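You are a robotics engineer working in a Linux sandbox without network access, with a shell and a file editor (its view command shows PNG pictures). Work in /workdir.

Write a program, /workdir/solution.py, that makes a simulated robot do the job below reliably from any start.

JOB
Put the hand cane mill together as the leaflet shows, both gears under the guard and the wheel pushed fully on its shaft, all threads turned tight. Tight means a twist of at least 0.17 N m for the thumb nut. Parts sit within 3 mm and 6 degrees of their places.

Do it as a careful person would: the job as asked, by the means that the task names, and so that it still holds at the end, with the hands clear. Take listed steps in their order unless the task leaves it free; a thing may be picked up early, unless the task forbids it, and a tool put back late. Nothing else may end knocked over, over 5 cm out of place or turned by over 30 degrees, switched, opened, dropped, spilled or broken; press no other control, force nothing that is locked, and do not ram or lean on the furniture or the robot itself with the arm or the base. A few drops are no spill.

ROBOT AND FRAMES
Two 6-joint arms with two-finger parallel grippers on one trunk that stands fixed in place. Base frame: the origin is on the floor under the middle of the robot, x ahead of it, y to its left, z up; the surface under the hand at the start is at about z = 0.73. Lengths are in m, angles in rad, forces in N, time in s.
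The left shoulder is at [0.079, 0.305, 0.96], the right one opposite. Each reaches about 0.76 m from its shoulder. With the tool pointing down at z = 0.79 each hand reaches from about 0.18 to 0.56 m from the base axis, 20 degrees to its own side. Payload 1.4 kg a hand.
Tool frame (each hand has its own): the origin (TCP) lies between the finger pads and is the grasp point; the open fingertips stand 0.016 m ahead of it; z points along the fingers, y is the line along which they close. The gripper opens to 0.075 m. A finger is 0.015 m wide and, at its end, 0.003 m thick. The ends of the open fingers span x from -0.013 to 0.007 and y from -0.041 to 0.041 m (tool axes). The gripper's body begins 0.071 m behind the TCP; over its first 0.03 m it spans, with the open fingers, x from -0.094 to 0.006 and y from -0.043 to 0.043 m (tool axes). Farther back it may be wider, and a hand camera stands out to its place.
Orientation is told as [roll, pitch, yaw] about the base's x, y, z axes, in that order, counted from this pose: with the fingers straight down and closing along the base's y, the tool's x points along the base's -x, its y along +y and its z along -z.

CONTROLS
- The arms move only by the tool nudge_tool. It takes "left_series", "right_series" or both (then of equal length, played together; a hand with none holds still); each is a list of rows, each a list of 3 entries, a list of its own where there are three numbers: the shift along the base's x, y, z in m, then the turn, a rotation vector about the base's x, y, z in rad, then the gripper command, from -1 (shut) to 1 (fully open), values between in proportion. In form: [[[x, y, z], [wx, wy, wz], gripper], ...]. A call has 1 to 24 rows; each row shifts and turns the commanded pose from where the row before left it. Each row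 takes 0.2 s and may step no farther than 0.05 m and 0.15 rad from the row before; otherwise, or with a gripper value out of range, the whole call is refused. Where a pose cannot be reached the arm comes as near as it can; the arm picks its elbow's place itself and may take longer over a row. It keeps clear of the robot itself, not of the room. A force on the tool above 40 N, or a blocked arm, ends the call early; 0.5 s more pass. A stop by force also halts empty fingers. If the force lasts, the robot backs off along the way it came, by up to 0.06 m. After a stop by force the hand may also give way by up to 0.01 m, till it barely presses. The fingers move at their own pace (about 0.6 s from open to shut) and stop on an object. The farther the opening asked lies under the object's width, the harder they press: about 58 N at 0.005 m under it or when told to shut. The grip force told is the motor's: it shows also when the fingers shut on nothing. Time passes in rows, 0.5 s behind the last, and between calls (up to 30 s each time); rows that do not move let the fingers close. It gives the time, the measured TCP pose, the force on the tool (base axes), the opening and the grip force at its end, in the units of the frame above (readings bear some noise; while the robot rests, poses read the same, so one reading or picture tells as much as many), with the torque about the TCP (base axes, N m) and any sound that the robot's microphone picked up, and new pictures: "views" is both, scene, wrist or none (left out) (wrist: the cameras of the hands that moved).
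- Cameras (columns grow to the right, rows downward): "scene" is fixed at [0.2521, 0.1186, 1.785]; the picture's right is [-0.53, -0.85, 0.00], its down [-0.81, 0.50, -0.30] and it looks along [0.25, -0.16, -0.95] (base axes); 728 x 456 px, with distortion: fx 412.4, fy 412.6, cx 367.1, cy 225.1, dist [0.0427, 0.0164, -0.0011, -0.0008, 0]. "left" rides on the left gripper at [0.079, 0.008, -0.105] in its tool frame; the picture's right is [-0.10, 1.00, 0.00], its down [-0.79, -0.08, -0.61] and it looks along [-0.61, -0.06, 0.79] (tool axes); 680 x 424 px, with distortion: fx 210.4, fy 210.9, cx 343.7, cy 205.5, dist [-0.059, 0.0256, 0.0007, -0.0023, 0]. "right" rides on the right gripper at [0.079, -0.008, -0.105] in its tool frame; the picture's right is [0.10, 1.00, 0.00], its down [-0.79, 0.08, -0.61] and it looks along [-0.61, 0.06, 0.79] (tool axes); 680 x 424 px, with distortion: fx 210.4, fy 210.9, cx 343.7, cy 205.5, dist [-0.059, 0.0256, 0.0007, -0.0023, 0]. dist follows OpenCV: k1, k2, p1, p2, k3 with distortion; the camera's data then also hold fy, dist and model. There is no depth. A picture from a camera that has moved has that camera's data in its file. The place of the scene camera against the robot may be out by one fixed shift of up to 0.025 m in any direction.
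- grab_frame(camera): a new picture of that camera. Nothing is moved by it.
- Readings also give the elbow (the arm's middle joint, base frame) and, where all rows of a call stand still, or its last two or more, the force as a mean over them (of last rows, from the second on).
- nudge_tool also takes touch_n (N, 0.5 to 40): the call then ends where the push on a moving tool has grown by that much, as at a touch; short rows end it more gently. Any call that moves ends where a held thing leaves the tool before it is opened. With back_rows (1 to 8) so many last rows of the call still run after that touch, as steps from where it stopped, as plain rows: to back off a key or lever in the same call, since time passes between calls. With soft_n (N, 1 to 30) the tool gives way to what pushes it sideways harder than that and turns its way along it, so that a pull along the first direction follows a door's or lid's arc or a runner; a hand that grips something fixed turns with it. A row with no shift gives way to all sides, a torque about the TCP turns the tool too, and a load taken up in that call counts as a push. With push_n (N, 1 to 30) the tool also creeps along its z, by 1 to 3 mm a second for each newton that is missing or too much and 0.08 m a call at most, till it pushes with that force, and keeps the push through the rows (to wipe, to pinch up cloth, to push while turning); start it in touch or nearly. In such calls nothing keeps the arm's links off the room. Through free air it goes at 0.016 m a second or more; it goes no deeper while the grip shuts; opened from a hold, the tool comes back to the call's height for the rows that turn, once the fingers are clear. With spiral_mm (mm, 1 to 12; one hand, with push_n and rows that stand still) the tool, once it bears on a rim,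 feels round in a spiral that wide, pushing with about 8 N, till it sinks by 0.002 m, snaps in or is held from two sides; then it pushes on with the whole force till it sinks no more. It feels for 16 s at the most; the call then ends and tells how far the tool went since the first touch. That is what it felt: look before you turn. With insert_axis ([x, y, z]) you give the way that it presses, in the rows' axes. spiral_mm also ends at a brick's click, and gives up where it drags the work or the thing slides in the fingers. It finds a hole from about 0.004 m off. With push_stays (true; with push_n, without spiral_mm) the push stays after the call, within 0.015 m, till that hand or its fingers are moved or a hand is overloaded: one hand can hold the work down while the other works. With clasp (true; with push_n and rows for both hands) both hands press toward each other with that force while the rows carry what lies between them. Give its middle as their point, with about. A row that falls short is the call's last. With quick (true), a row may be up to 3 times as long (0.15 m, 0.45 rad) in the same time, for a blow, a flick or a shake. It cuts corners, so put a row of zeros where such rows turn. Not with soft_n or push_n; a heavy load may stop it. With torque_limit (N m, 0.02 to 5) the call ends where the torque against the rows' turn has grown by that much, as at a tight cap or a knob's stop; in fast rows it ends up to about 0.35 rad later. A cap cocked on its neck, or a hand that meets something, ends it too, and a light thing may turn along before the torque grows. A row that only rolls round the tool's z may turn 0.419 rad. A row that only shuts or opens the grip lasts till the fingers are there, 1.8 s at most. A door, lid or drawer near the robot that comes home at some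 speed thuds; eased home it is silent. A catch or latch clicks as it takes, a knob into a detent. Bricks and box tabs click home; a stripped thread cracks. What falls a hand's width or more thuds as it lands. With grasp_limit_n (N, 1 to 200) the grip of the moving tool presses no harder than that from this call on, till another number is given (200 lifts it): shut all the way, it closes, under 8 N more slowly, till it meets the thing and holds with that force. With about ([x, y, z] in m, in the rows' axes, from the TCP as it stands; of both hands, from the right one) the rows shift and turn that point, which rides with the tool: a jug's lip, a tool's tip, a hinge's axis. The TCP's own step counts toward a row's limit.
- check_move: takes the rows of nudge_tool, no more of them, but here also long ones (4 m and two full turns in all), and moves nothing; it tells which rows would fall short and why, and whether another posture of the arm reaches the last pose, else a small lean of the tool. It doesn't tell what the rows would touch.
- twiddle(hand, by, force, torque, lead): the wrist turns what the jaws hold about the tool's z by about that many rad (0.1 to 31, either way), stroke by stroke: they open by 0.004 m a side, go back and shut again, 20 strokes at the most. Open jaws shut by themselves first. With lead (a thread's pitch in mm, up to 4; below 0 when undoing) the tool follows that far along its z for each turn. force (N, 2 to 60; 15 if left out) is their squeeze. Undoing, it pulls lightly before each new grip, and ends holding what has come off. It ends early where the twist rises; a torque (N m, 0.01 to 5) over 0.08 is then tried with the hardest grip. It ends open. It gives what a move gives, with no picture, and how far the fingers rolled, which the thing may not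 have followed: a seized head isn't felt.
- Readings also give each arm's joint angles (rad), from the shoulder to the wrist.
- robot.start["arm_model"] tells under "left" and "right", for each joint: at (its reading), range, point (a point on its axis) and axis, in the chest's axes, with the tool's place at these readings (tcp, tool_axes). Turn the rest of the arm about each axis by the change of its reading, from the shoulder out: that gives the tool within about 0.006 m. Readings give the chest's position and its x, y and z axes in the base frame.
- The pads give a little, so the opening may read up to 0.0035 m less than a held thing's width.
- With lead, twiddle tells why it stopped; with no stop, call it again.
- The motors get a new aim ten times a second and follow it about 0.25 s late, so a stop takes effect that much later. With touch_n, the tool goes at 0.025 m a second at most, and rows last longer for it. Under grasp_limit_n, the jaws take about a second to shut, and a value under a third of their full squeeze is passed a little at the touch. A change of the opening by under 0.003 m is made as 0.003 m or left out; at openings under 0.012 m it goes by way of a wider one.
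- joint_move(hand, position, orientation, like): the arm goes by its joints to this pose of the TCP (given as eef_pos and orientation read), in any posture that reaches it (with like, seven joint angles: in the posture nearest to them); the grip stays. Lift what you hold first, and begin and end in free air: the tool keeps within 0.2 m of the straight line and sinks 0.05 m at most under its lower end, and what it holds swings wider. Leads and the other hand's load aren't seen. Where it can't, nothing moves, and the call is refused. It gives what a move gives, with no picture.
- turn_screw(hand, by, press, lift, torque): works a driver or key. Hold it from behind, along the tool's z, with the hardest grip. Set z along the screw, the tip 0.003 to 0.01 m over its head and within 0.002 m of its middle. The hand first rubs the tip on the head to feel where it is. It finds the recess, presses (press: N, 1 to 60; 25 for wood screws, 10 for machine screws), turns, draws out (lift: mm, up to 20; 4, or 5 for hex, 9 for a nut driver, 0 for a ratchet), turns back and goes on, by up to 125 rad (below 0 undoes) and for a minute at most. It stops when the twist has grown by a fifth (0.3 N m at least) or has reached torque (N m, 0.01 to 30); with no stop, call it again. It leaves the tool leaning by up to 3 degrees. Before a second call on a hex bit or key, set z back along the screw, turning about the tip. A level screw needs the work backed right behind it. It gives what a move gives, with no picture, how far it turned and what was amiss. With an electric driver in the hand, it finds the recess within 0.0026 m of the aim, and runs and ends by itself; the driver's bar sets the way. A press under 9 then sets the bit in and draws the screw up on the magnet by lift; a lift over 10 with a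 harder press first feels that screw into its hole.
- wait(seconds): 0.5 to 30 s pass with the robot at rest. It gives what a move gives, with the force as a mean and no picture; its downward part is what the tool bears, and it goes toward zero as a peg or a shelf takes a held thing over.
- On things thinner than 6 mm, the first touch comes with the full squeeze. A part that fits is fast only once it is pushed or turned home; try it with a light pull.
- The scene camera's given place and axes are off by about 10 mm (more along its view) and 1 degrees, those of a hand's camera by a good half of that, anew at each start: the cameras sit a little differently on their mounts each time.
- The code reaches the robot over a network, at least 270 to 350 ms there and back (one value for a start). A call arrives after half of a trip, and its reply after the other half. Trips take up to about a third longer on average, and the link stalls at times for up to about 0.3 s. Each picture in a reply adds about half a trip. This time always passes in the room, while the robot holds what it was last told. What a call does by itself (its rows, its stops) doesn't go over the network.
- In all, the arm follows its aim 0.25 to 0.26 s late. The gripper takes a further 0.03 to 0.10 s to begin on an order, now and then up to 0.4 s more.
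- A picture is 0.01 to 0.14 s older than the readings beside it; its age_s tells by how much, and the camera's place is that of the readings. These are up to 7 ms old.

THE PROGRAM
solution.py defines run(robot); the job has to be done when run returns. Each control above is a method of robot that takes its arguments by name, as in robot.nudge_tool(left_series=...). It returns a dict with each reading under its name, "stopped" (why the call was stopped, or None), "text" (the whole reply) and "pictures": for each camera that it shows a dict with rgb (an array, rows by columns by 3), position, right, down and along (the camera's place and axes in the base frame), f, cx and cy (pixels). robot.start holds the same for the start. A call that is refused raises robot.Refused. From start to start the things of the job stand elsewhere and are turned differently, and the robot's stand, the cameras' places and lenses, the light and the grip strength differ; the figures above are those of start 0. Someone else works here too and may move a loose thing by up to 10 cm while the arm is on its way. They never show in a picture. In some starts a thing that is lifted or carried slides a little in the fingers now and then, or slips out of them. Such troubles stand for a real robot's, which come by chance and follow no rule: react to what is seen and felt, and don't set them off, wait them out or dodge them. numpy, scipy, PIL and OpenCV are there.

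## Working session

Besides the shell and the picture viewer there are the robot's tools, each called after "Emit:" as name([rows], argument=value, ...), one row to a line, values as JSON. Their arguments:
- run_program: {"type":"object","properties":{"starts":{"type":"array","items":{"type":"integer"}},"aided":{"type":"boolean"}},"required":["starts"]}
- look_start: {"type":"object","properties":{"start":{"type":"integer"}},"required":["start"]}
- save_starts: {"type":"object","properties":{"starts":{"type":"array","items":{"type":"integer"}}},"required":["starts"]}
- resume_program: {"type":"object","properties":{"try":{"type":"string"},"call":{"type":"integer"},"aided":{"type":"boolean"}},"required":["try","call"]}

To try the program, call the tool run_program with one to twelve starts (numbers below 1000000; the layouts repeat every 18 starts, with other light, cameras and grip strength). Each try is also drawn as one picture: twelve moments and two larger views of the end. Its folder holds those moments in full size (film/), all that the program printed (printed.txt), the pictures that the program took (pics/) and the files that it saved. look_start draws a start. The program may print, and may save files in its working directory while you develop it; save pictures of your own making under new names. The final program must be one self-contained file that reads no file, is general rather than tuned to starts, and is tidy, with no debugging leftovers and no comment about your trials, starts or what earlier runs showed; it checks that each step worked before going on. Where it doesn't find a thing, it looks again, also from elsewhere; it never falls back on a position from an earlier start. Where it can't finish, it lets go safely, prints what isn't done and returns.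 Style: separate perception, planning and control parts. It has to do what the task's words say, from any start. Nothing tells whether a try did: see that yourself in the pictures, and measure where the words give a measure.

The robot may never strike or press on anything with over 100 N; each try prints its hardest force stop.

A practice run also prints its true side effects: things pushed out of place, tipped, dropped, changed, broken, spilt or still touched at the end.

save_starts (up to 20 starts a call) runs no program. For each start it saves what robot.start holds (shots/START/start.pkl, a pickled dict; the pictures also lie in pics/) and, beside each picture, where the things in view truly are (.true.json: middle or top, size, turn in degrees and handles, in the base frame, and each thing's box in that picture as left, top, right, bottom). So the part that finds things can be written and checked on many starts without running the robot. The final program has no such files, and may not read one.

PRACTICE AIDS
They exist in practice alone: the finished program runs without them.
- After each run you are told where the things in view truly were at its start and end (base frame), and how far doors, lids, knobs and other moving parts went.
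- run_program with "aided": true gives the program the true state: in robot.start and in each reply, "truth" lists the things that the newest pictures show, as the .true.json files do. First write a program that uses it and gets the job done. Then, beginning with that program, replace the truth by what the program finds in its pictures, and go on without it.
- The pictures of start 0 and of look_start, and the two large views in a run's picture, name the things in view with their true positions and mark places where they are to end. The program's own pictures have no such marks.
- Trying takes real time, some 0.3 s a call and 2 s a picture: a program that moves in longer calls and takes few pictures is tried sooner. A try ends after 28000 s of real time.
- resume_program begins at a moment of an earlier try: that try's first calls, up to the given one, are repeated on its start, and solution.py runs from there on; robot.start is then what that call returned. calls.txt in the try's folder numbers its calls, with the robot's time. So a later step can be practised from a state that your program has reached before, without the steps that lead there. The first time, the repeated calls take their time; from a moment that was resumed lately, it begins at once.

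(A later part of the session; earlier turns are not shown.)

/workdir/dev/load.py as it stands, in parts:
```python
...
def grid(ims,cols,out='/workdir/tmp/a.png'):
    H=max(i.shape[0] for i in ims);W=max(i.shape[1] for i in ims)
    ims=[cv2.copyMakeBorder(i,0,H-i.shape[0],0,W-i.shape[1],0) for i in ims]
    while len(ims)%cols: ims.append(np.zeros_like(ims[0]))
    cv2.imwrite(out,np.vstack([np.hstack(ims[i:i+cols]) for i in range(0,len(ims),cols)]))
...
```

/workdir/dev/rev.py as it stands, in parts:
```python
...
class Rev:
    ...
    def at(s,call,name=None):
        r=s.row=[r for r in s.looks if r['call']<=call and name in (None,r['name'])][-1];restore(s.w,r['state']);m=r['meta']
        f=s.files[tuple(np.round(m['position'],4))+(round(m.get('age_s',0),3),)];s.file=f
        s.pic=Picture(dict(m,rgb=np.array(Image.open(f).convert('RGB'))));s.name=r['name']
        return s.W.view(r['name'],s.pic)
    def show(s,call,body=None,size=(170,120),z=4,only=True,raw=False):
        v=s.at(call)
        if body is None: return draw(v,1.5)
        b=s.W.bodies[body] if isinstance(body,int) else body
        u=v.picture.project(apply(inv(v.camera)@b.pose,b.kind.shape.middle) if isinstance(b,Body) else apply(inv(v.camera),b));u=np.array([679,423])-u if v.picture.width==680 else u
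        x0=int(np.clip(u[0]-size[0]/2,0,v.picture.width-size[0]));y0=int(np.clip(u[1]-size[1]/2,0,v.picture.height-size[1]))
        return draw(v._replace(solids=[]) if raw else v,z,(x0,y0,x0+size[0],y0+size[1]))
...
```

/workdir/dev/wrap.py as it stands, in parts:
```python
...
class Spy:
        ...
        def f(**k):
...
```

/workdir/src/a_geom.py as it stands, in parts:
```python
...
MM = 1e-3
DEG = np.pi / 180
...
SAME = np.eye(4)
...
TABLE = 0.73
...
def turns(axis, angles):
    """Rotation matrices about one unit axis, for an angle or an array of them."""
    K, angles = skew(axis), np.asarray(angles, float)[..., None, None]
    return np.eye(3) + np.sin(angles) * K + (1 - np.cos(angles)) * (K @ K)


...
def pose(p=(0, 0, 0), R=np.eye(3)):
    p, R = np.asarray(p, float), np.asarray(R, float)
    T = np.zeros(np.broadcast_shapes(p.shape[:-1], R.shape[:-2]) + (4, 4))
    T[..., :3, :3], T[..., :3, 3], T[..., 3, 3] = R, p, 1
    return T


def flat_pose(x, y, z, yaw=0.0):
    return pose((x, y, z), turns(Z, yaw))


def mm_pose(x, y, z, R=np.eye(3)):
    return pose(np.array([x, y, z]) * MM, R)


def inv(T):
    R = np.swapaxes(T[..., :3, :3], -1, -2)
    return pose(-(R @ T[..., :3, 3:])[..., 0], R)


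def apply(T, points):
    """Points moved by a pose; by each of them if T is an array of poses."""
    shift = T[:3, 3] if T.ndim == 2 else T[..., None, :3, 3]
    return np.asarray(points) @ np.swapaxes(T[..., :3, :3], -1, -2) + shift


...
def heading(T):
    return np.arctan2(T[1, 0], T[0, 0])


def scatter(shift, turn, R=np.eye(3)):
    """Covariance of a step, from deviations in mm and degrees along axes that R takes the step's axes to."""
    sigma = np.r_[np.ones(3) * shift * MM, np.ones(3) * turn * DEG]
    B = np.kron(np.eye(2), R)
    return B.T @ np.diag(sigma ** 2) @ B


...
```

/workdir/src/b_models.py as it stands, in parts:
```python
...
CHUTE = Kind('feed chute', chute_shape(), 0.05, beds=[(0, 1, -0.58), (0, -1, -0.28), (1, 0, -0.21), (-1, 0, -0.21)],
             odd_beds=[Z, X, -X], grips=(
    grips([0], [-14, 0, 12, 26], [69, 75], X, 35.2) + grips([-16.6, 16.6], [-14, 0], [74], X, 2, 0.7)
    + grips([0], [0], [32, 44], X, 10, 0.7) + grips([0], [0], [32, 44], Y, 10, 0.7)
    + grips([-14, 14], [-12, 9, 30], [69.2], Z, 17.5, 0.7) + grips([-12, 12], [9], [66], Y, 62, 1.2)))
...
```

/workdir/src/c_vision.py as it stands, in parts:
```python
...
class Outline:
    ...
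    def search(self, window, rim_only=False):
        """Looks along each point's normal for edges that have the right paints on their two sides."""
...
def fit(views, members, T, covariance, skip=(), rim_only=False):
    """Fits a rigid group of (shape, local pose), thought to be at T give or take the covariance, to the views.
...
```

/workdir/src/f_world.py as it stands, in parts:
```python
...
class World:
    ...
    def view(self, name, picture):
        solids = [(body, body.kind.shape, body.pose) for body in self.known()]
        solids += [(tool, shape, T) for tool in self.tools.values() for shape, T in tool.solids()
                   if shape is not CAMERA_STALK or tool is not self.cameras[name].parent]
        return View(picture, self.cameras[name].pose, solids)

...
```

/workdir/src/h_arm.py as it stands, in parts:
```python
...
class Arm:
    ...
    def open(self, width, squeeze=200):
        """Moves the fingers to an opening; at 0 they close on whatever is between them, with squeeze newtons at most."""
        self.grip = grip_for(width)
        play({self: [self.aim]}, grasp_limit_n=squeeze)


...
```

View /workdir/tmp/a.png

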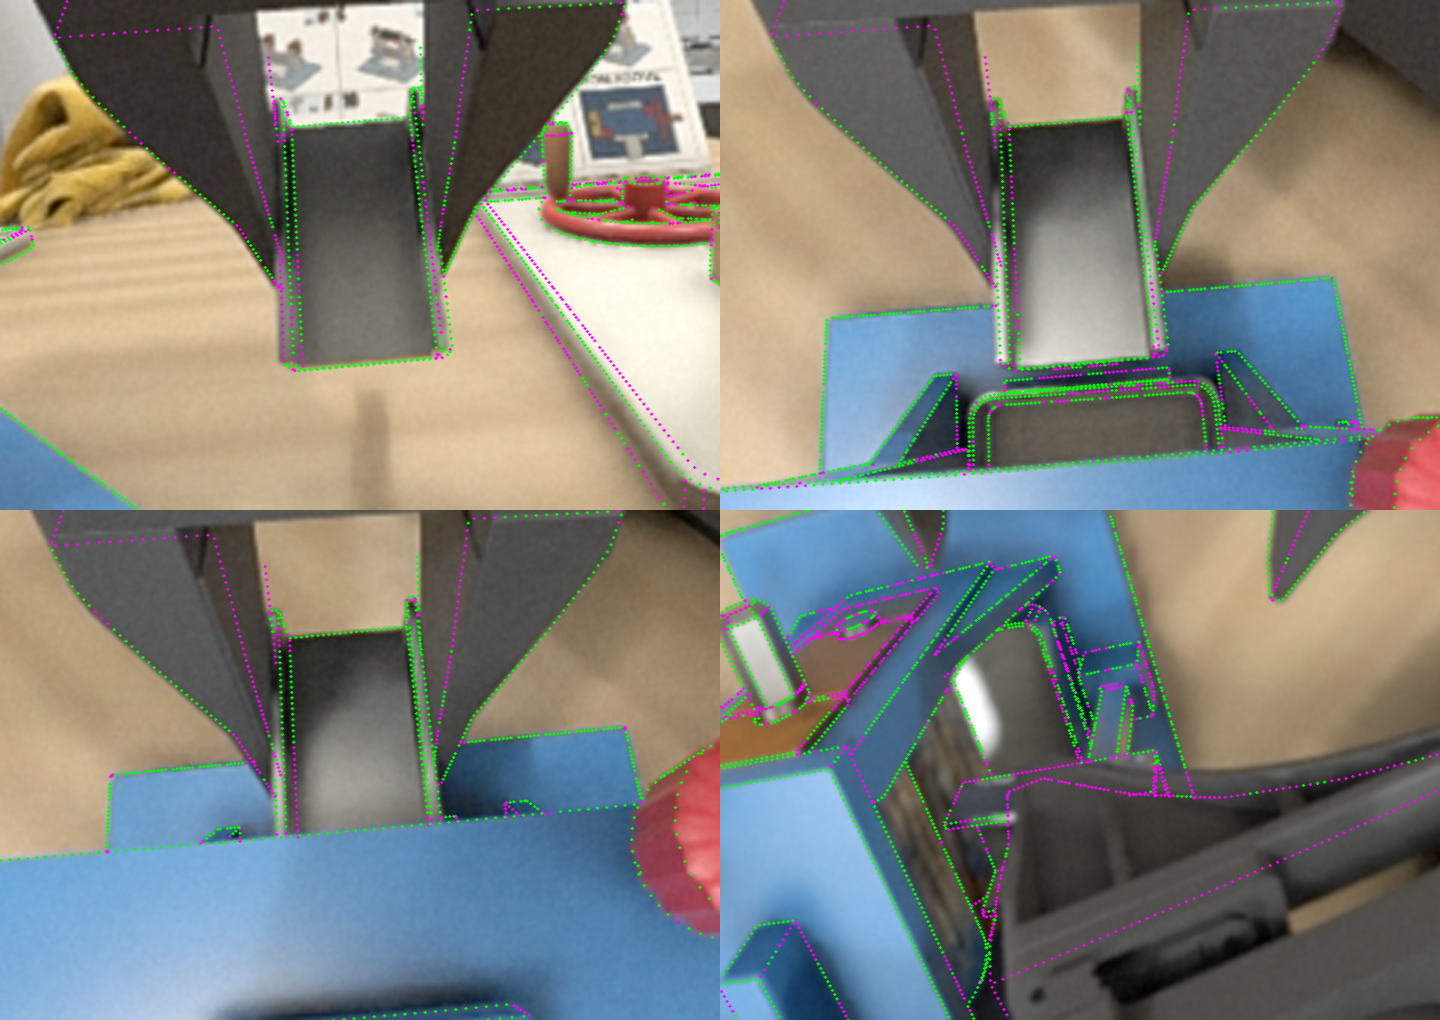

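```bash
cd /workdir; cat > tmp/v.py <<'E'
exec(open('/workdir/dev/rev.py').read())
R=Rev('030_start41')
ims=[]
for c in (1306,1380,1461,1548):
    R.at(c);p=apply(R.W.frame.pose,np.array([0,-71,45])*MM)
    ims+=[R.show(c,p,(110,84),4,raw=True),R.show(c,p,(110,84),4)]
    print(c,apply(inv(R.W.frame.pose),R.W.cameras['right'].pose[:3,3])*1e3)
grid(ims,4)
E
python tmp/v.py; cat tmp/surv.txt | cut -c1-100
```

```text
1306 [ 133.96 -127.52  252.25]
1380 [ 169.34 -193.6    95.07]
1461 [  70.06 -329.15  273.79]
1548 [ 137.41 -123.45  213.44]
020_start1 r7/7:73 r7/7:72 r7/7:73 l8/8:70 l7/8:68 l12/12:72 [2, 2] [ 0.45 -0.1  -0.13  1.04  1.03 -
020_start14 r11/11:72 r10/10:70 r11/11:71 l10/11:70 l12/12:71 l9/10:67 [2, 2] [-0.12 -0.15 -0.08  1.
020_start15 r7/7:74 r6/7:72 r8/8:74 l10/12:68 l10/10:70 l10/10:69 [2, 2] [ 0.01  0.   -0.23 -2.96 -0
020_start2 r10/10:73 r8/9:71 r9/10:69 l6/7:64 l7/7:66 l11/11:69 [2, 2] [-0.09 -0.09  0.04  0.79 -0.8
020_start3 r8/8:73 r7/7:73 r8/8:70 l6/7:65 l6/7:65 l12/12:68 [2, 2] [-0.17 -0.03  0.06  2.03 -1.12  
```

View /workdir/tmp/a.png

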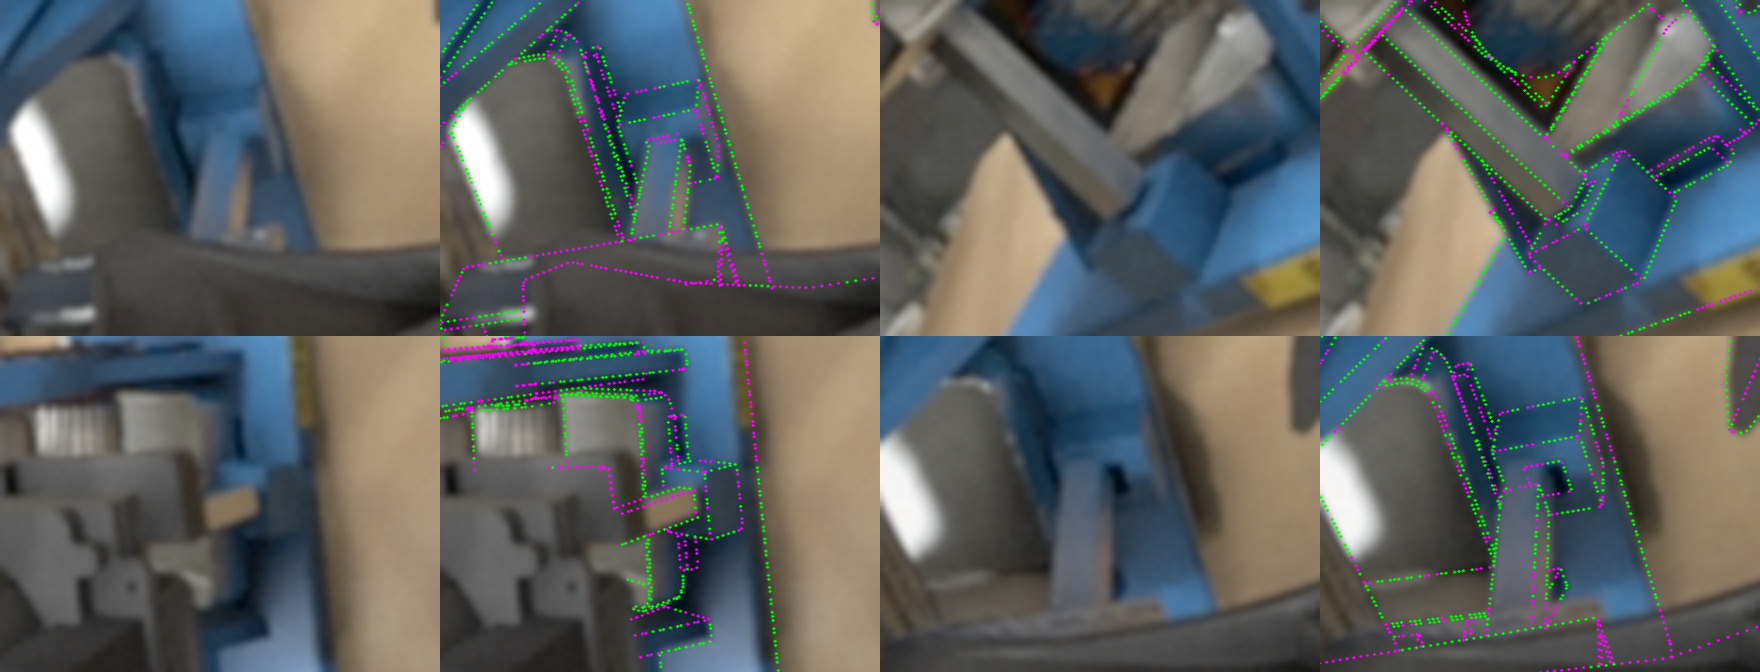

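```bash
cd /workdir; cat > tmp/chute.py <<'E'
import glob,re
for d in sorted(glob.glob('/workdir/runs/0[23]*')):
    try: L=open(d+'/log.txt').read().split('\n')
    except: continue
    leg=None
    for i,l in enumerate(L):
        if ' pick feed_chute' in l: leg=re.sub(' +',' ',l.split('feed_chute10')[1]);call=l.split()[0]
        if '_enter' in l and 'feed chute' in l and 'TROUBLE' not in l:
            j=i+1;miss=gl=0;w=None;res='?'
            while j<len(L):
                m=L[j]
                if '_glance' in m: gl+=1
                if re.search(r'> . 6 p',m): miss+=1
                if '> ' in m and w is None: w=re.search(r' w ([\d.]+)',m).group(1)
                if 'let_go' in m: res='ok';break
                if 'TROUBLE _enter' in m: res='FAIL';break
                j+=1
            print(d[-11:].strip('/s'),call,l.split()[0],leg[:60],'w',w,'miss',miss,'gl',gl,res,'calls',int(L[j].split()[0])-int(l.split()[0]) if j<len(L) else '')
E
python tmp/chute.py
```

```text
021_start3 1028 1050  left w35 g[ 0. 24.8 74.9] z[ 0 21 -98] seat  w 35.6 miss 0 gl 0 ok calls 15
022_start0 853 874  left w35 g[ -0. -12. 75.] z[ 0 0 -100] seat  w 35.3 miss 0 gl 0 ok calls 20
022_start11 1206 1232  left w35 g[ 0. 23.6 74.5] z[ 0 41 -91] seat  w 35.6 miss 7 gl 2 ok calls 128
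022_start13 1207 1232  left w35 g[ 0. 23.6 74.5] z[ 0 41 -91] seat  w 35.5 miss 0 gl 0 ok calls 19
022_start15 1382 1410  left w35 g[ 0. 10.8 74.9] z[ 0 21 -98] seat  w 35.7 miss 0 gl 0 ok calls 28
022_start2 976 1003  left w35 g[ -0. -12. 75.] z[ 0 0 -100] seat  w 35.5 miss 0 gl 0 ok calls 27
022_start4 1083 1110  left w35 g[ 0. 23.6 74.5] z[ 0 41 -91] seat  w 35.5 miss 8 gl 2 ok calls 115
023_start11 1012 1041  right w2 g[ 16.6 -15.2 79.9] z[ 0 21 -98] seat  w 2.2 miss 0 gl 0 ok calls 12
023_start13 1122 1150  left w35 g[ 0. 23. 80.2] z[ 0 50 -87] seat  w 35.5 miss 0 gl 0 ok calls 27
023_start19 1080 1105  left w35 g[ 0. 23.6 80.5] z[ 0 41 -91] seat  w 35.3 miss 0 gl 0 ok calls 21
023_start21 950 978  left w2 g[-16.6 -14. 80. ] z[ 0 0 -100] seat  w 2.3 miss 0 gl 0 ok calls 27
023_start32 999 1027  left w35 g[ 0. 23. 80.2] z[ 0 50 -87] seat  w 35.4 miss 0 gl 0 ok calls 25
023_start6 1034 1060  right w2 g[ 16.6 -15.2 79.9] z[ 0 21 -98] seat  w 2.2 miss 0 gl 0 ok calls 15
025_start17 1109 1136  left w35 g[ 0. 23. 80.2] z[ 0 50 -87] seat  w 35.5 miss 0 gl 0 ok calls 10
029_start22 1157 1181  right w35 g[ 0. -15.9 80.7] z[ 0 31 -95] seat  w 35.2 miss 0 gl 0 ok calls 23
029_start23 1668 1695  right w2 g[ 16.6 -15.2 79.9] z[ 0 21 -98] seat  w 2.2 miss 0 gl 0 ok calls 22
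029_start25 1304 1332  left w2 g[-16.6 0. 80. ] z[ 0 0 -100] seat  w 2.3 miss 0 gl 0 ok calls 27
029_start26 1079 1104  left w35 g[ 0. -0.6 75. ] z[ 0 10 -99] seat  w 35.6 miss 1 gl 1 ok calls 68
029_start27 1113 1142  left w35 g[ 0. 23.6 80.5] z[ 0 41 -91] seat  w 35.6 miss 0 gl 0 ok calls 19
029_start28 1263 1288  left w2 g[-16.6 1.2 79.9] z[ 0 -21 -98] seat  w 2.2 miss 0 gl 0 ok calls 25
029_start30 1202 1232  left w35 g[ 0. 23. 80.2] z[ 0 50 -87] seat  w 35.4 miss 6 gl 2 ok calls 118
029_start34 1128 1155  left w35 g[ 0. 24.8 80.9] z[ 0 21 -98] seat  w 35.4 miss 7 gl 2 ok calls 145
029_start37 1100 1125  left w2 g[ 16.6 -15.2 79.9] z[ 0 21 -98] seat  w 2.4 miss 0 gl 0 ok calls 25
030_start38 1130 1155  left w35 g[ -0. -14. 81.] z[ 0 0 -100] seat  w 35.0 miss 1 gl 0 ok calls 29
030_start39 1160 1186  left w2 g[-16.6 0.6 80. ] z[ 0 -10 -99] seat  w 2.3 miss 1 gl 0 ok calls 35
030_start41 1236 1263  left w35 g[ 0. 10.1 74.7] z[ 0 31 -95] seat  w 35.7 miss 16 gl 3 FAIL calls 235
030_start41 1515 1541  left w35 g[ 0. 22.5 79.9] z[ 0 59 -81] seat  w 35.7 miss 0 gl 1 FAIL calls 14
030_start43 1168 1191  left w35 g[ 0. 23.6 74.5] z[ 0 41 -91] seat  w 35.6 miss 16 gl 2 FAIL calls 201
030_start43 1411 1439  left w35 g[ -0. -14. 81.] z[ 0 0 -100] seat  w 35.3 miss 0 gl 0 ok calls 28
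030_start50 1201 1229  left w35 g[ 0. 23. 80.2] z[ 0 50 -87] seat  w 35.3 miss 1 gl 0 ok calls 37
030_start51 1290 1321  left w2 g[-16.6 0.6 80. ] z[ 0 -10 -99] seat  w 2.2 miss 0 gl 0 ok calls 12
030_start54 1226 1255  right w2 g[ 16.6 -15.2 79.9] z[ 0 21 -98] seat  w 2.2 miss 0 gl 0 ok calls 15
030_start55 1212 1239  left w35 g[ 0. -15.2 80.9] z[ 0 21 -98] seat  w 35.4 miss 0 gl 0 ok calls 25
```

```bash
cd /workdir; sed -n 150,470p src/g_planner.py
```

```text
    trees = [[[start]], [[goal]]]
    for attempt in range(400):
        side = attempt % 2
        level = min(attempt / 40, 1.0)
        branch = trees[side][0 if attempt < 30 else RANDOM.integers(len(trees[side]))]
        via = (branch[-1] + (ends[1 - side] - branch[-1]) * RANDOM.choice([0, 0.15, 0.3, 0.5])
               + raise_arm * RANDOM.uniform(0.06, 0.25 + 0.5 * level)
               + RANDOM.standard_normal(6) * RANDOM.uniform(0, 0.4) * level ** 2)
        via = np.clip(via, chain.low + 5 * DEG, chain.high - 5 * DEG)
        if chain.reach(via) < chain.LEAST_REACH or not free(branch[-1], via):
            continue
        trees[side].append(branch + [via])
        for other in sorted(trees[1 - side], key=lambda b: len(b) + norm(b[-1] - via))[:4]:
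            if free(via, other[-1]):
                path = branch + [via] + other[::-1]
                return path[::-1] if side else path
    return None


def way_out(chain, space, T, openings, back=Z):
    """The opening, and the straight shift between T and the free air, with which the empty hand is clearest."""
    options = []
    steps = np.arange(0, 0.15, 0.008)
    for direction in (back, -T[:3, 2], unit(back - T[:3, 2]), Z):
        tools = shifted(T, steps[:, None] * direction)
        within = np.cumprod(chain.room(chain.solve(tools)).min(1) > 3 * DEG).sum()
        for opening in openings if within > 3 else ():
            gaps = space.hand_gap(tools[:within], opening)
            gaps[0] = space.hand_gap(tools[[0] * 4], np.linspace(openings[-1], opening, 4)).min()
            end = 3 + np.argmax(np.minimum(gaps[3:], 13 * MM) - 0.02 * abs(steps[3:within] - 0.04))
            least = np.minimum(gaps[:end + 1], 6 * MM)
            options.append((least.min() + 0.3 * least.mean() + 0.2 * min(gaps[end], 13 * MM) - 0.004 * steps[end]
                            - 1e-5 * len(options), opening, steps[end] * direction))
    return max(options, key=lambda option: option[0])[1:] if options else (openings[-1], np.zeros(3))


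def lifting_way(space, shape, T, leads):
    """The way, ending at T, along which a thing best comes free: straight up, or through the shifts in leads."""
    def merit_of(way):
        gaps = space.gap(apply(way, shape.skin(6)))
        return min(gaps[0], 8 * MM) + 3 * min(gaps[:-1].min() + 2 * MM, 0) - 1e-5 * len(way)

    return max([line(T, height * Z) for height in (0.04, 0.07, 0.1, 0.13)] + [polyline(T, leads)] * bool(len(leads)), key=merit_of)


def viewpoints(arms, space, point, standoff, used=()):
    """Yields arms with free tool poses, best first, whose cameras have a clear and new view of the point."""
    R, far = np.tile(ATTITUDES, (4, 1, 1)), np.repeat([1, 1.4, 1.9, 2.6], len(ATTITUDES))
    tools = pose(point - R[:, :, 2] * (standoff * far)[:, None], R)
    eyes = apply(tools, [EYE])[:, 0]
    rays = unit(point - eyes)
    worth = 1.5 * np.log(far) + ramp(-rays[:, 2], 0.8, 0.4) + sum(2 * ramp(rays @ ray, 0.75, 1) for ray in used)
    postures = [arm.chain.solve(tools) for arm in arms]
    costs = np.array([worth + arm.chain.strain(q) + 0.15 * np.nan_to_num(norm(q - arm.tool.q))
                      for arm, q in zip(arms, postures)])
    order = np.argsort(costs, axis=None)[:np.isfinite(costs).sum()]
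    for batch in np.array_split(order, len(order) // 100 + 1):
        batch = batch[space.hand_gap(tools[batch % len(tools)], FULL_OPENING, False) > 20 * MM]
        for a, k in zip(*np.unravel_index(batch, costs.shape)):
            solids = [(shape, shifted(T, -eyes[k])) for shape, T in space.solids]
            if (space.arm_gap(arms[a].chain, postures[a][k:k + 1])[0] > 20 * MM
                    and first_hits(solids, rays[k:k + 1])[0][0] > norm(point - eyes[k]) - 0.03):
                yield arms[a], tools[k]


# ======================================================================================
# Planning: grasps and regrasps
# ======================================================================================
SITE_X, SITE_YAW = 0.345, -41 * DEG


class Grasps:
    """All the ways in which the hand can hold one kind of thing: tool poses in its frame, with widths and costs.

    They are sorted into families: grasps that are the same but for a symmetry of the thing.
    """
    known = {}

    @classmethod
    def of(cls, kind):
        if kind not in cls.known:
            cls.known[kind] = cls(kind)
        return cls.known[kind]

    def __init__(self, kind):
        around = turns(Y, np.arange(0, 360, 6) * DEG)
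        around = np.concatenate([around, HALF_TURNS['z'] @ around])
        R = np.concatenate([aligning(Y, grip.axis) @ around for grip in kind.grips])
        centres, _, widths, costs = (np.repeat(np.array(v), len(around), axis=0) for v in zip(*kind.grips))
        poses = pose(centres - R @ PAD, R)
        keep = np.flatnonzero(Space([(kind.shape, SAME)], floor=-np.inf).hand_gap(poses, ajar(widths), False) > 0.8 * MM)
        family = self._families(kind, poses[keep])
        keep = keep[np.argsort(family)]
        self.family = np.unique(np.sort(family), return_inverse=True)[1]
        self.starts = np.flatnonzero(np.diff(self.family, prepend=-1))
        self.poses, self.widths = poses[keep], widths[keep]
        pad = np.array(list(itertools.product(np.linspace(-7, 6, 6), [0], np.linspace(-10, 12, 9)))) * MM
        depth = np.maximum(self.widths / 2 - 1.2 * MM, 0)[:, None, None] * Y
        touch = np.min([kind.shape.contains(apply(self.poses, pad + side * depth).reshape(-1, 3))
                        .reshape(len(keep), -1).mean(1) for side in (1, -1)], axis=0)
        lever = norm(np.cross(centres[keep] - kind.shape.middle, R[keep, :, 1]))
        self.costs = costs[keep] + ramp(touch, 0.6, 0.0) ** 2 + min(kind.mass, 0.5) * lever / 0.012

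    @staticmethod
    def _families(kind, poses):
        def features(T):
            return (T[:, :3] * [1, 1, 1, 30]).reshape(len(T), -1)

        tree, family = cKDTree(features(poses)), np.arange(len(poses))
        for twin in kind.twins:
            distance, index = tree.query(features(twin @ poses), distance_upper_bound=0.02)
            family = np.where(np.isfinite(distance), np.minimum(family, index), family)
        return family

    def by_family(self, costs):
        return np.minimum.reduceat(costs, self.starts, axis=-1)


def ajar(width):
    """The least opening with which the fingers pass a thing of that width."""
    return np.clip(width + 7 * MM, 12.5 * MM, FULL_OPENING)


def clearance_cost(gap):
    return np.where(gap > 0.8 * MM, 3 * ramp(gap, 7 * MM, 0) ** 2 + 0.3 * ramp(gap, 15 * MM, 0), np.inf)


def posture_costs(chain, way, grasps):
    """Strain of the arm on a way of a thing with each grasp; inf where it cannot follow."""
    cost = np.full(len(grasps), np.inf)
    downward = -grasps[:, :3, 2] @ way[-1, 2, :3]
    left = np.flatnonzero(downward > -0.15)
    q = chain.solve(way[-1] @ grasps[left])
    strain = chain.strain(q)
    left, q, strain = (v[np.isfinite(strain)] for v in (left, q, strain))
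    far = chain.solve(way[0] @ grasps[left])
    cost[left] = np.where(abs(far - q).max(-1) < 1.2, np.maximum(strain, chain.strain(far)), np.inf)
    return cost + 0.3 * ramp(downward, 0.9, 0.0)


def way_gaps(chain, space, kind, way, grasps, widths):
    """The hand's clearance along a way of a thing, if it can also get out where the way ends (past the thing, if given)."""
    openings, ends = ajar(widths), way[-1] @ grasps
    gap = space.hand_gap(ends, openings, fine=False)
    for k, T in enumerate(way[::-1]):
        left = np.flatnonzero(gap > 0)
        tools = T @ grasps[left]
        gap[left] = np.minimum(gap[left], space.hand_gap(tools, openings[left]))
        if k in (0, len(way) - 1):
            gap[left] = np.minimum(gap[left], space.arm_gap(chain, chain.solve(tools)) - 6 * MM)
    space, shut_in = space.plus([(kind.shape, way[-1])] if kind else []), gap > 0
    for directions in (np.tile(way_back(way), (len(ends), 1)), -ends[:, :3, 2]):
        left = np.flatnonzero(shut_in)
        for distance in (0.032, 0.02, 0.01):
            left = left[space.hand_gap(shifted(ends[left], distance * directions[left]), openings[left], False) > 0.5 * MM]
        shut_in[left] = False
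    return np.where(shut_in, -1, gap)


def way_back(way):
    return unit(way[-2, :3, 3] - way[-1, :3, 3])


def blindness(space, shape, T, grasps):
    """The share of a thing at T that other things hide from the hand's camera, for each grasp."""
    eyes = apply(T @ grasps, [EYE])[:, 0]
    return np.mean([first_hits([(solid, shifted(P, -point)) for solid, P in space.solids], unit(eyes - point))[0]
                    < norm(eyes - point) for point in apply(T, some_of(shape.marks[:, :3], 6))], axis=0)


# A goal is a way of a thing to where it is let go. If it is a seat, rest is where the thing belongs in the frame and
# mouth is its pose as it meets the seat.
Goal = namedtuple('Goal', 'way cost rest release mouth lean', defaults=[0.0, None, None, None, np.pi])
Leg = namedtuple('Leg', 'arm grasp width goal slanted', defaults=[False])


def seat_goals(seat, frame, rests):
    lead = np.array(seat.lead) * MM
    return [Goal(frame @ polyline(shifted(rest, release), lead - release), 0.5 * k, rest, release,
                 frame @ shifted(rest, (seat.depth + 4) * MM * unit(lead[-1])), seat.lean * DEG)
            for rest in rests for k, release in enumerate(np.array(seat.release) * MM)]


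def table_goals(kind, spots):
    """Ways to set a thing down; those on which it would stand tall and tippy cost more."""
    goals = []
    for bed in kind.beds:
        corners = apply(bed, kind.shape.vertices)
        feet = corners[corners[:, 2] < 0.3 * MM, :2]
        tippy = ramp(corners[:, 2].max() / (np.ptp(feet, axis=0).min() + MM), 2, 6)
        goals += [Goal(line(shifted(T, spot), 0.035 * Z), 0.7 * tippy)
                  for spot in spots for T in resting_turns(kind, [bed], 30 * DEG)]
    return goals


def hanging_goals(kind, local, opening, spots):
    """Ways to put a held thing down on whichever corner comes lowest. The lower its middle ends, the better."""
    tools = pose(R=ATTITUDES[::7])
    poses, hand = tools @ local, apply(tools, hand_points(ajar(opening), True))
    origins = apply(poses, [kind.shape.middle])[:, 0]
    heights = origins[:, 2] - np.minimum(apply(poses, kind.shape.vertices)[..., 2].min(1), hand[..., 2].min(1) - 3 * MM)
    return [Goal(line(shifted(T, spot - origin + height * Z), 0.035 * Z), 40 * height)
            for spot in spots for T, origin, height in zip(poses, origins, heights)]


class Stops:
    """Goals of one thing, with the cost of each grasp there for each arm. Collisions are checked on demand."""

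    def __init__(self, arms, space, kind, goals, added=0.0):
        self.arms, self.kind, self.goals, self.grasps = arms, kind, goals, Grasps.of(kind)
        self.spaces = beside_parked(space, arms)
        poses, levels = self.grasps.poses, {}
        self.costs = np.full((len(arms), len(goals), len(poses)), np.inf, np.float32)
        for j, goal in enumerate(goals):
            T = goal.way[-1]
            key = tuple(T[2].round(5))
            if key not in levels:
                levels[key] = Space([]).hand_gap(T @ poses, self.grasps.widths, False) > 0.8 * MM
            usable = levels[key] & (-poses[:, :3, 2] @ (way_back(goal.way) @ T[:3, :3]) >= np.cos(goal.lean))
            for a, arm in enumerate(arms):
                self.costs[a, j, usable] = posture_costs(arm.chain, goal.way, poses[usable]) + goal.cost
            if goal.rest is not None:
                usable = np.isfinite(self.costs[:, j]).any(0)
                self.costs[:, j, usable] += 2 * blindness(space, kind.shape, goal.mouth, poses[usable]) ** 2
        self.costs += self.grasps.costs / 2 + added
        self.checked = np.zeros(self.costs.shape, bool)
        self.best = self.grasps.by_family(self.costs)

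    def member(self, a, j, family):
        members = np.flatnonzero(self.grasps.family == family)
        return members[self.costs[a, j, members].argmin()]

    def confirm(self, a, j, family, elsewhere):
        """Whether the family's best grasp is known to be free. If not, checks a batch of the most promising."""
        if self.checked[a, j, self.member(a, j, family)]:
            return True
        total = np.where(self.checked[a, j], np.inf, self.costs[a, j] + elsewhere[self.grasps.family])
        batch = np.argsort(total)[:min(16 + self.checked[a, j].sum(), np.isfinite(total).sum())]
        self.costs[a, j, batch] += clearance_cost(way_gaps(self.arms[a].chain, self.spaces[a], self.kind, self.goals[j].way,
                                                           self.grasps.poses[batch], self.grasps.widths[batch]))
        self.checked[a, j, batch] = True
        self.best[a, j] = self.grasps.by_family(self.costs[a, j])
        return False


class Router:
    """Finds how to bring a thing from where it lies to a goal, by way of regrasps on the table if need be."""
    LEG_COST = 3.0

    def __init__(self, arms, space, kind, lift, goals, spots, shunned=0.0):
        self.arms, self.space, self.kind, self.spots = arms, space, kind, spots
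        self.first = Stops(arms, space, kind, [Goal(lift)], shunned)
        self.last = Stops(arms, space, kind, goals)

    def first_leg(self):
        """The first leg of the cheapest route, or None."""
        cost, hops = self._search(self._direct)
        if cost > 2 * self.LEG_COST and np.isfinite(self.first.best).any() and self.kind.beds and self.spots:
            self.between = Stops(self.arms, self.space, self.kind, table_goals(self.kind, self.spots))
            cost, hops = min((cost, hops), self._search(self._by_stopovers), key=lambda route: route[0])
        self.cost, self.hops = cost, hops
        if not hops:
            return None
        a, family, _, (stops, j) = hops[0]
        grasps, goal = stops.grasps, stops.goals[j]
        taken, left = self.first.member(a, 0, family), stops.member(a, j, family)
        twin = grasps.poses[left] @ inv(grasps.poses[taken])
        goal = goal._replace(way=goal.way @ twin, rest=None if goal.rest is None else goal.rest @ twin)
        return Leg(self.arms[a], grasps.poses[taken], grasps.widths[taken], goal)

    def _direct(self):
        total = self.first.best + self.last.best
        a, j, family = np.unravel_index(total.argmin(), total.shape)
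        return total[a, j, family], [(a, family, (self.first, 0), (self.last, j))]

    def _by_stopovers(self):
        table, finish = self.between.best, self.last.best.min(1)
        holding, trail, best = self.first.best[:, 0], [], (np.inf, [])
        for depth in (1, 2, 3):
            arrive = (holding[:, None] + table).transpose(1, 0, 2).reshape(table.shape[1], -1)
            regrasp = (arrive.min(1) + self.LEG_COST)[None, :, None] + table
            holding = regrasp.min(1)
            trail.append((arrive.argmin(1), regrasp.argmin(1)))
            total = holding + finish
            if total.min() < best[0]:
                a, family = np.unravel_index(total.argmin(), total.shape)
                target, hops = (self.last, self.last.best[a, :, family].argmin()), []
                for came_with, taken_from in trail[::-1]:
                    origin = (self.between, taken_from[a, family])
                    hops.append((a, family, origin, target))
                    target, (a, family) = origin, np.unravel_index(came_with[origin[1]], total.shape)
                best = total.min(), [(a, family, (self.first, 0), target)] + hops[::-1]
            if best[0] < (depth + 2) * self.LEG_COST:
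                break
        return best

    @staticmethod
    def _search(cheapest):
        """Checks the cheapest route for collisions, batch by batch, until it has passed all checks."""
        for _ in range(500):
            cost, hops = cheapest()
            if not np.isfinite(cost):
                break
            visits = [(a, family, here, there) for a, family, *ends in hops for here, there in (ends, ends[::-1])]
            visits.sort(key=lambda visit: len(visit[2][0].goals))
            if all(stops.confirm(a, j, family, other.best[a, k]) for a, family, (stops, j), (other, k) in visits):
                return cost, hops
        return np.inf, []


def slanted_leg(arms, space, kind, lift):
    """A way to take a thing that no square grasp reaches: closed on at a slant, it swivels or wedges in the fingers."""
    grasps, thing, skin = Grasps.of(kind), Space([(kind.shape, SAME)], floor=-np.inf), kind.shape.skin(3)
    picks = RANDOM.integers(len(grasps.poses), size=40000)
    slants = RANDOM.uniform(-0.85, 0.85, (len(picks), 3)) * (1, 0.06, 1)
    poses = grasps.poses[picks] @ pose(PAD, Rotation.from_rotvec(slants).as_matrix()) @ pose(-PAD)
    legs = []
    for arm, room in zip(arms, beside_parked(space, arms)):
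        costs = posture_costs(arm.chain, lift, poses) + 4 * norm(slants) ** 2 + grasps.costs[picks] / 2
        left = np.argsort(costs)[:min(np.isfinite(costs).sum(), 5000)]
        left = left[room.hand_gap(lift[-1] @ poses[left], ajar(grasps.widths[picks[left]]), False) > 2.5 * MM][:400]
```

```bash
cd /workdir; cat > tmp/v.py <<'E'
exec(open('/workdir/dev/rev.py').read())
R=Rev('030_start41')
ims=[]
for c in (1380,):
    vo=R.at(c-3,'left');own=R.pic
    v=R.at(c);b=R.W.bodies[10];F=R.W.frame
    T=R.row['truth'];f=[t for t in T if t['name']=='cane mill frame'][0];t=[t for t in T if t['name']=='feed chute'][0];TF=flat_pose(*f['centre'][:2],TABLE,f['yaw']*DEG)
    print(t,apply(inv(TF),t['centre'])*1e3)
    vs=[R.W.view('left',own),v]
    for views in (vs[1:],vs[:1],vs):
      for ry in (-8,-4,0,4,8):
        P=b.pose@mm_pose(0,0,68)@pose(R=turns(Y,ry*DEG))@mm_pose(0,0,-68)
        fo=fit(views,[(CHUTE.shape,SAME)],P,scatter(1.5,2),[b]);Lc=inv(F.pose)@fo.pose
        print(len(views),ry,'%.2f/%d'%(fo.score,fo.count),'mid',apply(Lc,b.kind.shape.middle)*1e3,'nose',Lc[:3,3]*1e3,'z',Lc[:3,2]/DEG,'yaw %.1f'%(heading(Lc)/DEG))
    p=apply(F.pose,np.array([0,-71,60])*MM)
    ims+=[R.show(c,p,(130,110),6,raw=True),R.show(c,p,(130,110),6)]
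grid(ims,2)
E
python tmp/v.py; sed -n 95,235p src/c_vision.py
```

```text
{'name': 'feed chute', 'centre': [0.308, 0.044, 0.805], 'size': [0.036, 0.062, 0.078], 'yaw': -40.0, 'tilt': 5, 'foot_top_z': [0.763, 0.846]} [  1.62 -62.6   75.  ]
1 -8 0.64/151 mid [  4.56 -65.39  74.61] nose [  7.7  -76.62  36.32] z [-4.65  3.3  57.01] yaw 0.1
1 -4 0.63/162 mid [  2.74 -64.09  73.94] nose [  4.72 -74.75  35.41] z [-2.96  2.45 57.17] yaw -0.1
1 0 0.64/148 mid [  1.36 -63.12  73.59] nose [  2.52 -73.61  34.98] z [-1.71  2.19 57.23] yaw 0.1
1 4 0.63/150 mid [  0.72 -62.84  76.03] nose [ -0.87 -70.99  36.87] z [ 2.55 -1.25 57.23] yaw 0.9
1 8 0.60/158 mid [ -0.24 -62.21  75.91] nose [ -2.52 -70.05  36.72] z [ 3.55 -1.7  57.16] yaw 1.1
1 -8 0.76/112 mid [  3.97 -62.09  76.23] nose [  8.83 -71.98  37.75] z [-7.13  1.3  56.84] yaw 0.2
1 -4 0.77/122 mid [  3.66 -62.26  75.74] nose [  8.13 -71.86  37.14] z [-6.59  0.87 56.91] yaw 0.0
1 0 0.73/105 mid [  1.24 -63.15  73.47] nose [  3.09 -72.1   34.51] z [-2.79 -0.06 57.23] yaw -0.3
1 4 0.70/108 mid [ -1.63 -62.5   75.04] nose [ -2.67 -71.87  36.14] z [ 1.51  0.54 57.27] yaw -0.1
1 8 0.71/111 mid [ -5.62 -62.1   76.15] nose [-10.79 -71.08  37.49] z [ 7.51 -0.03 56.8 ] yaw -0.4
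2 -8 0.67/265 mid [  2.59 -63.83  74.5 ] nose [  5.83 -75.3   36.29] z [-4.88  3.66 56.97] yaw -0.2
2 -4 0.67/278 mid [  1.96 -63.47  74.04] nose [  4.51 -74.4   35.62] z [-3.87  2.84 57.09] yaw -0.4
2 0 0.65/257 mid [ -0.31 -62.12  75.06] nose [  0.07 -71.31  36.11] z [-0.55  0.27 57.29] yaw 0.0
2 4 0.66/259 mid [ -0.9  -61.62  75.96] nose [ -1.07 -70.9   37.02] z [ 0.23  0.41 57.29] yaw -0.1
2 8 0.64/253 mid [ -1.96 -60.92  75.92] nose [ -3.35 -69.32  36.81] z [ 2.17 -0.88 57.25] yaw 0.6
        keep = np.diff(np.floor(np.cumsum(np.minimum(length, spacing)) / spacing + 1e-6), prepend=0) > 0
        keep[keep] = first_hits(self.solids, unit(points[keep]), 0.25 * MM)[0] > norm(points[keep]) - 0.3 * MM
        points, index = points[keep], index[keep]
        self.count, self.own = len(index), edges.paints[index]
        self.normal = unit(tangent[keep]) @ np.array([[0, 1.0], [-1.0, 0]])
        moved = picture.project(points[:, None] + np.vstack([np.zeros(3), root[:3, :3].T * 1e-5]))
        self.pixels = moved[:, 0]
        slope = ((moved[:, 1:] - moved[:, :1]) * self.normal[:, None]).sum(2) / 1e-5
        self.gradient = np.c_[slope, np.cross(apply(local, edges.points[index]), slope)]
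        self.noise = np.hypot(0.45, 0.15 * MM * norm(slope))
        self.share = self._shares(spacing) * np.minimum((0.53 / self.noise) ** 2, 1)

    def _shares(self, spacing):
        """Edges of the model that fall on each other in the picture share one edge's weight."""
        apart, normal = self.pixels[:, None] - self.pixels, self.normal[:, None]
        across = abs((apart * normal).sum(2))
        along = abs(apart[..., 0] * normal[..., 1] - apart[..., 1] * normal[..., 0])
        overlap = ramp(across, 2.2, 0.8) * ramp(along, 0.8 * spacing, 0.2 * spacing) * (abs(self.normal @ self.normal.T) > 0.9)
        return 1 / np.maximum(overlap.sum(1), 1)

    @staticmethod
    def _overlap(a, ra, b, rb):
        cones = np.arcsin(np.minimum([ra / norm(a), rb / norm(b)], 1))
        return cones.max() > 1.5 or np.arccos(np.clip(unit(a) @ unit(b), -1, 1)) < cones.sum() + 0.02

    def search(self, window, rim_only=False):
        """Looks along each point's normal for edges that have the right paints on their two sides."""
        picture, normal, self.window = self.picture, self.normal, window
        offsets = np.arange(-window - 3, window + 4, dtype=float)
        line = self.pixels[:, None] + offsets[:, None] * normal[:, None]
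        gx, gy = picture.sample(picture.slope_x, line), picture.sample(picture.slope_y, line)
        nx, ny = normal[:, None, :1], normal[:, None, 1:]
        across, lengthwise = norm(gx * nx + gy * ny), norm(gx * ny - gy * nx)
        strength = np.maximum(across - 1.2 * lengthwise, 0) / (picture.sample(picture.level, line) + 1e-6)
        before, here, after = across[:, 2:-4], across[:, 3:-3], across[:, 4:-2]
        strength = strength[:, 3:-3] ** 2
        weight = strength / (strength + 0.035 ** 2) * ((here > before) & (here >= after))
        beside = picture.rays(np.vstack([self.pixels - 1.5 * normal, self.pixels + 1.5 * normal]))
        sides = first_hits(self.solids, beside)[1].reshape(2, -1) == self.own
        self.rim = sides[0] != sides[1]
        for paint in set(self.own) & set(picture.paints):
            rows = self.own == paint
            likely = picture.sample(picture.paints[paint], line[rows])
            for side, seen in zip(sides, (likely[:, 1:-5], likely[:, 5:-1])):
                weight[rows] *= np.where(side[rows, None], 0.15 + 0.85 * seen, 1 - 0.8 * seen)
        if rim_only:
            weight *= self.rim[:, None]
        place = offsets[3:-3] + np.clip(0.5 * (after - before) / (2 * here - before - after + 1e-9), -0.5, 0.5)
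        best = np.argsort(-weight, axis=1)[:, :min(8, 2 + window // 2)]
        self.found, self.weight = np.take_along_axis(place, best, 1), np.take_along_axis(weight, best, 1)


class Matches:
    """The outlines of one rigid group in some pictures, taken together."""

    def __init__(self, outlines, spread, rim_only):
        self.outlines = outlines
        self.gradient, self.noise, self.share = self._all('gradient'), self._all('noise'), self._all('share')
        self.blur = np.sqrt((self.gradient @ spread * self.gradient).sum(1).mean())
        self.window = int(np.clip(3 * self.blur + 2, 4, 48))
        for outline in outlines:
            outline.search(self.window, rim_only)
        self.found, self.weight, self.rim = self._all('found'), self._all('weight'), self._all('rim')

    def _all(self, name):
        return np.concatenate([getattr(outline, name) for outline in self.outlines])

    def match(self, step, sigma):
        """For each point, how far the picture's edge lies beyond it after the step, and the confidence in that."""
        gap = self.found - (self.gradient @ step)[:, None]
        share = self.weight * np.exp(-0.5 * (gap / sigma) ** 2)
        total = share.sum(1)
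        return (share * gap).sum(1) / (total + 1e-9), total / (total + 0.15)

    def best_step(self, covariance, tries=480):
        """The step, drawn from a Gaussian, that lays the outlines best on the pictures' edges."""
        root = square_root(covariance)
        some = slice(None, None, len(self.found) // 350 + 1)
        gradient, span = (self.gradient[some] @ root).astype(np.float32), 4 * self.window
        grid = np.arange(span + 1, dtype=np.float32) / 2 - self.window
        gaps = (self.found[some, :, None].astype(np.float32) - grid) ** 2
        rows = np.arange(len(gradient)) * (span + 1)
        mean, spread = np.zeros(6), np.eye(6) * 1.3
        for _ in range(9):
            sigma = np.float32(max(0.9, 0.35 * np.sqrt(((gradient @ spread) ** 2).sum(1).mean())))
            table = np.log1p((self.weight[some, :, None] * np.exp(gaps / (-2 * sigma ** 2))).max(1) / 0.2)
            table[:, [0, -1]] = 0
            steps = mean + RANDOM.standard_normal((tries, 6)) @ spread.T
            steps[0] = mean
            at = np.clip(2 * steps.astype(np.float32) @ gradient.T + span / 2 + 0.5, 0, span).astype(int)
            score = table.ravel()[at + rows] @ self.share[some] - 1.0 * (steps ** 2).sum(1)
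            elite = steps[np.argsort(-score)[:tries // 20]]
            mean = elite.mean(0)
            spread = np.linalg.cholesky(0.85 * np.cov(elite.T) + 0.1 * spread @ spread.T)
            if sigma <= 0.91:
                break
        return root @ mean


View = namedtuple('View', 'picture camera solids')
Fit = namedtuple('Fit', 'pose information pull score count')
NO_FIT = Fit(None, None, None, 0.0, 0)


def in_camera(view, skip=()):
    """The view's solids in its camera's frame, without those that belong to the owners in skip."""
    return [(shape, inv(view.camera) @ T) for owner, shape, T in view.solids if owner not in skip]


def fit(views, members, T, covariance, skip=(), rim_only=False):
    """Fits a rigid group of (shape, local pose), thought to be at T give or take the covariance, to the views.

    The result holds the best pose, the normal equations of the pictures' evidence on a step from there, and the share
    of the group's edge points that the pictures bear out.
    """
    others, now, spread = [in_camera(view, skip) for view in views], T, covariance
    for rounds_left in (3, 2, 1, 0):
        outlines = []
        for view, solids in zip(views, others):
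            root = inv(view.camera) @ now
            solids = solids + [(shape, root @ local) for shape, local in members]
            outlines += [Outline(view.picture, shape, root, local, solids) for shape, local in members]
        outlines = [outline for outline in outlines if outline.count > 3]
        if sum(outline.count for outline in outlines) < 12:
            return NO_FIT
        matches = Matches(outlines, spread, rim_only)
        if matches.blur < 1.0 or not rounds_left:
            break
        now = stepped(now, matches.best_step(spread))
        spread = spread * max(0.2, 0.7 / matches.blur) ** 2
    start, step, G = step_between(T, now), np.zeros(6), matches.gradient
    for sigma in (1.6, 1.3, 1.1, 1.0, 0.9, 0.8, 0.8):
        gap, confidence = matches.match(step, sigma)
        confidence = confidence * matches.share
        weight = confidence / matches.noise ** 2 * min(1.0, 40 * len(views) / (confidence.sum() + 1e-9))
        information = G.T @ (G * weight[:, None])
        pull = G.T @ (weight * gap) + information @ (start + step)
        step = covariance @ np.linalg.solve(np.eye(6) + information @ covariance, pull) - start
    counts = matches.share * np.where(matches.rim, 1.0, 0.0 if rim_only else 0.6)
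    score = counts @ matches.match(step, 0.8)[1] / (counts.sum() + 1e-9)
    return Fit(stepped(now, step), information, pull - information @ (start + step), score, int(matches.share.sum()))
```

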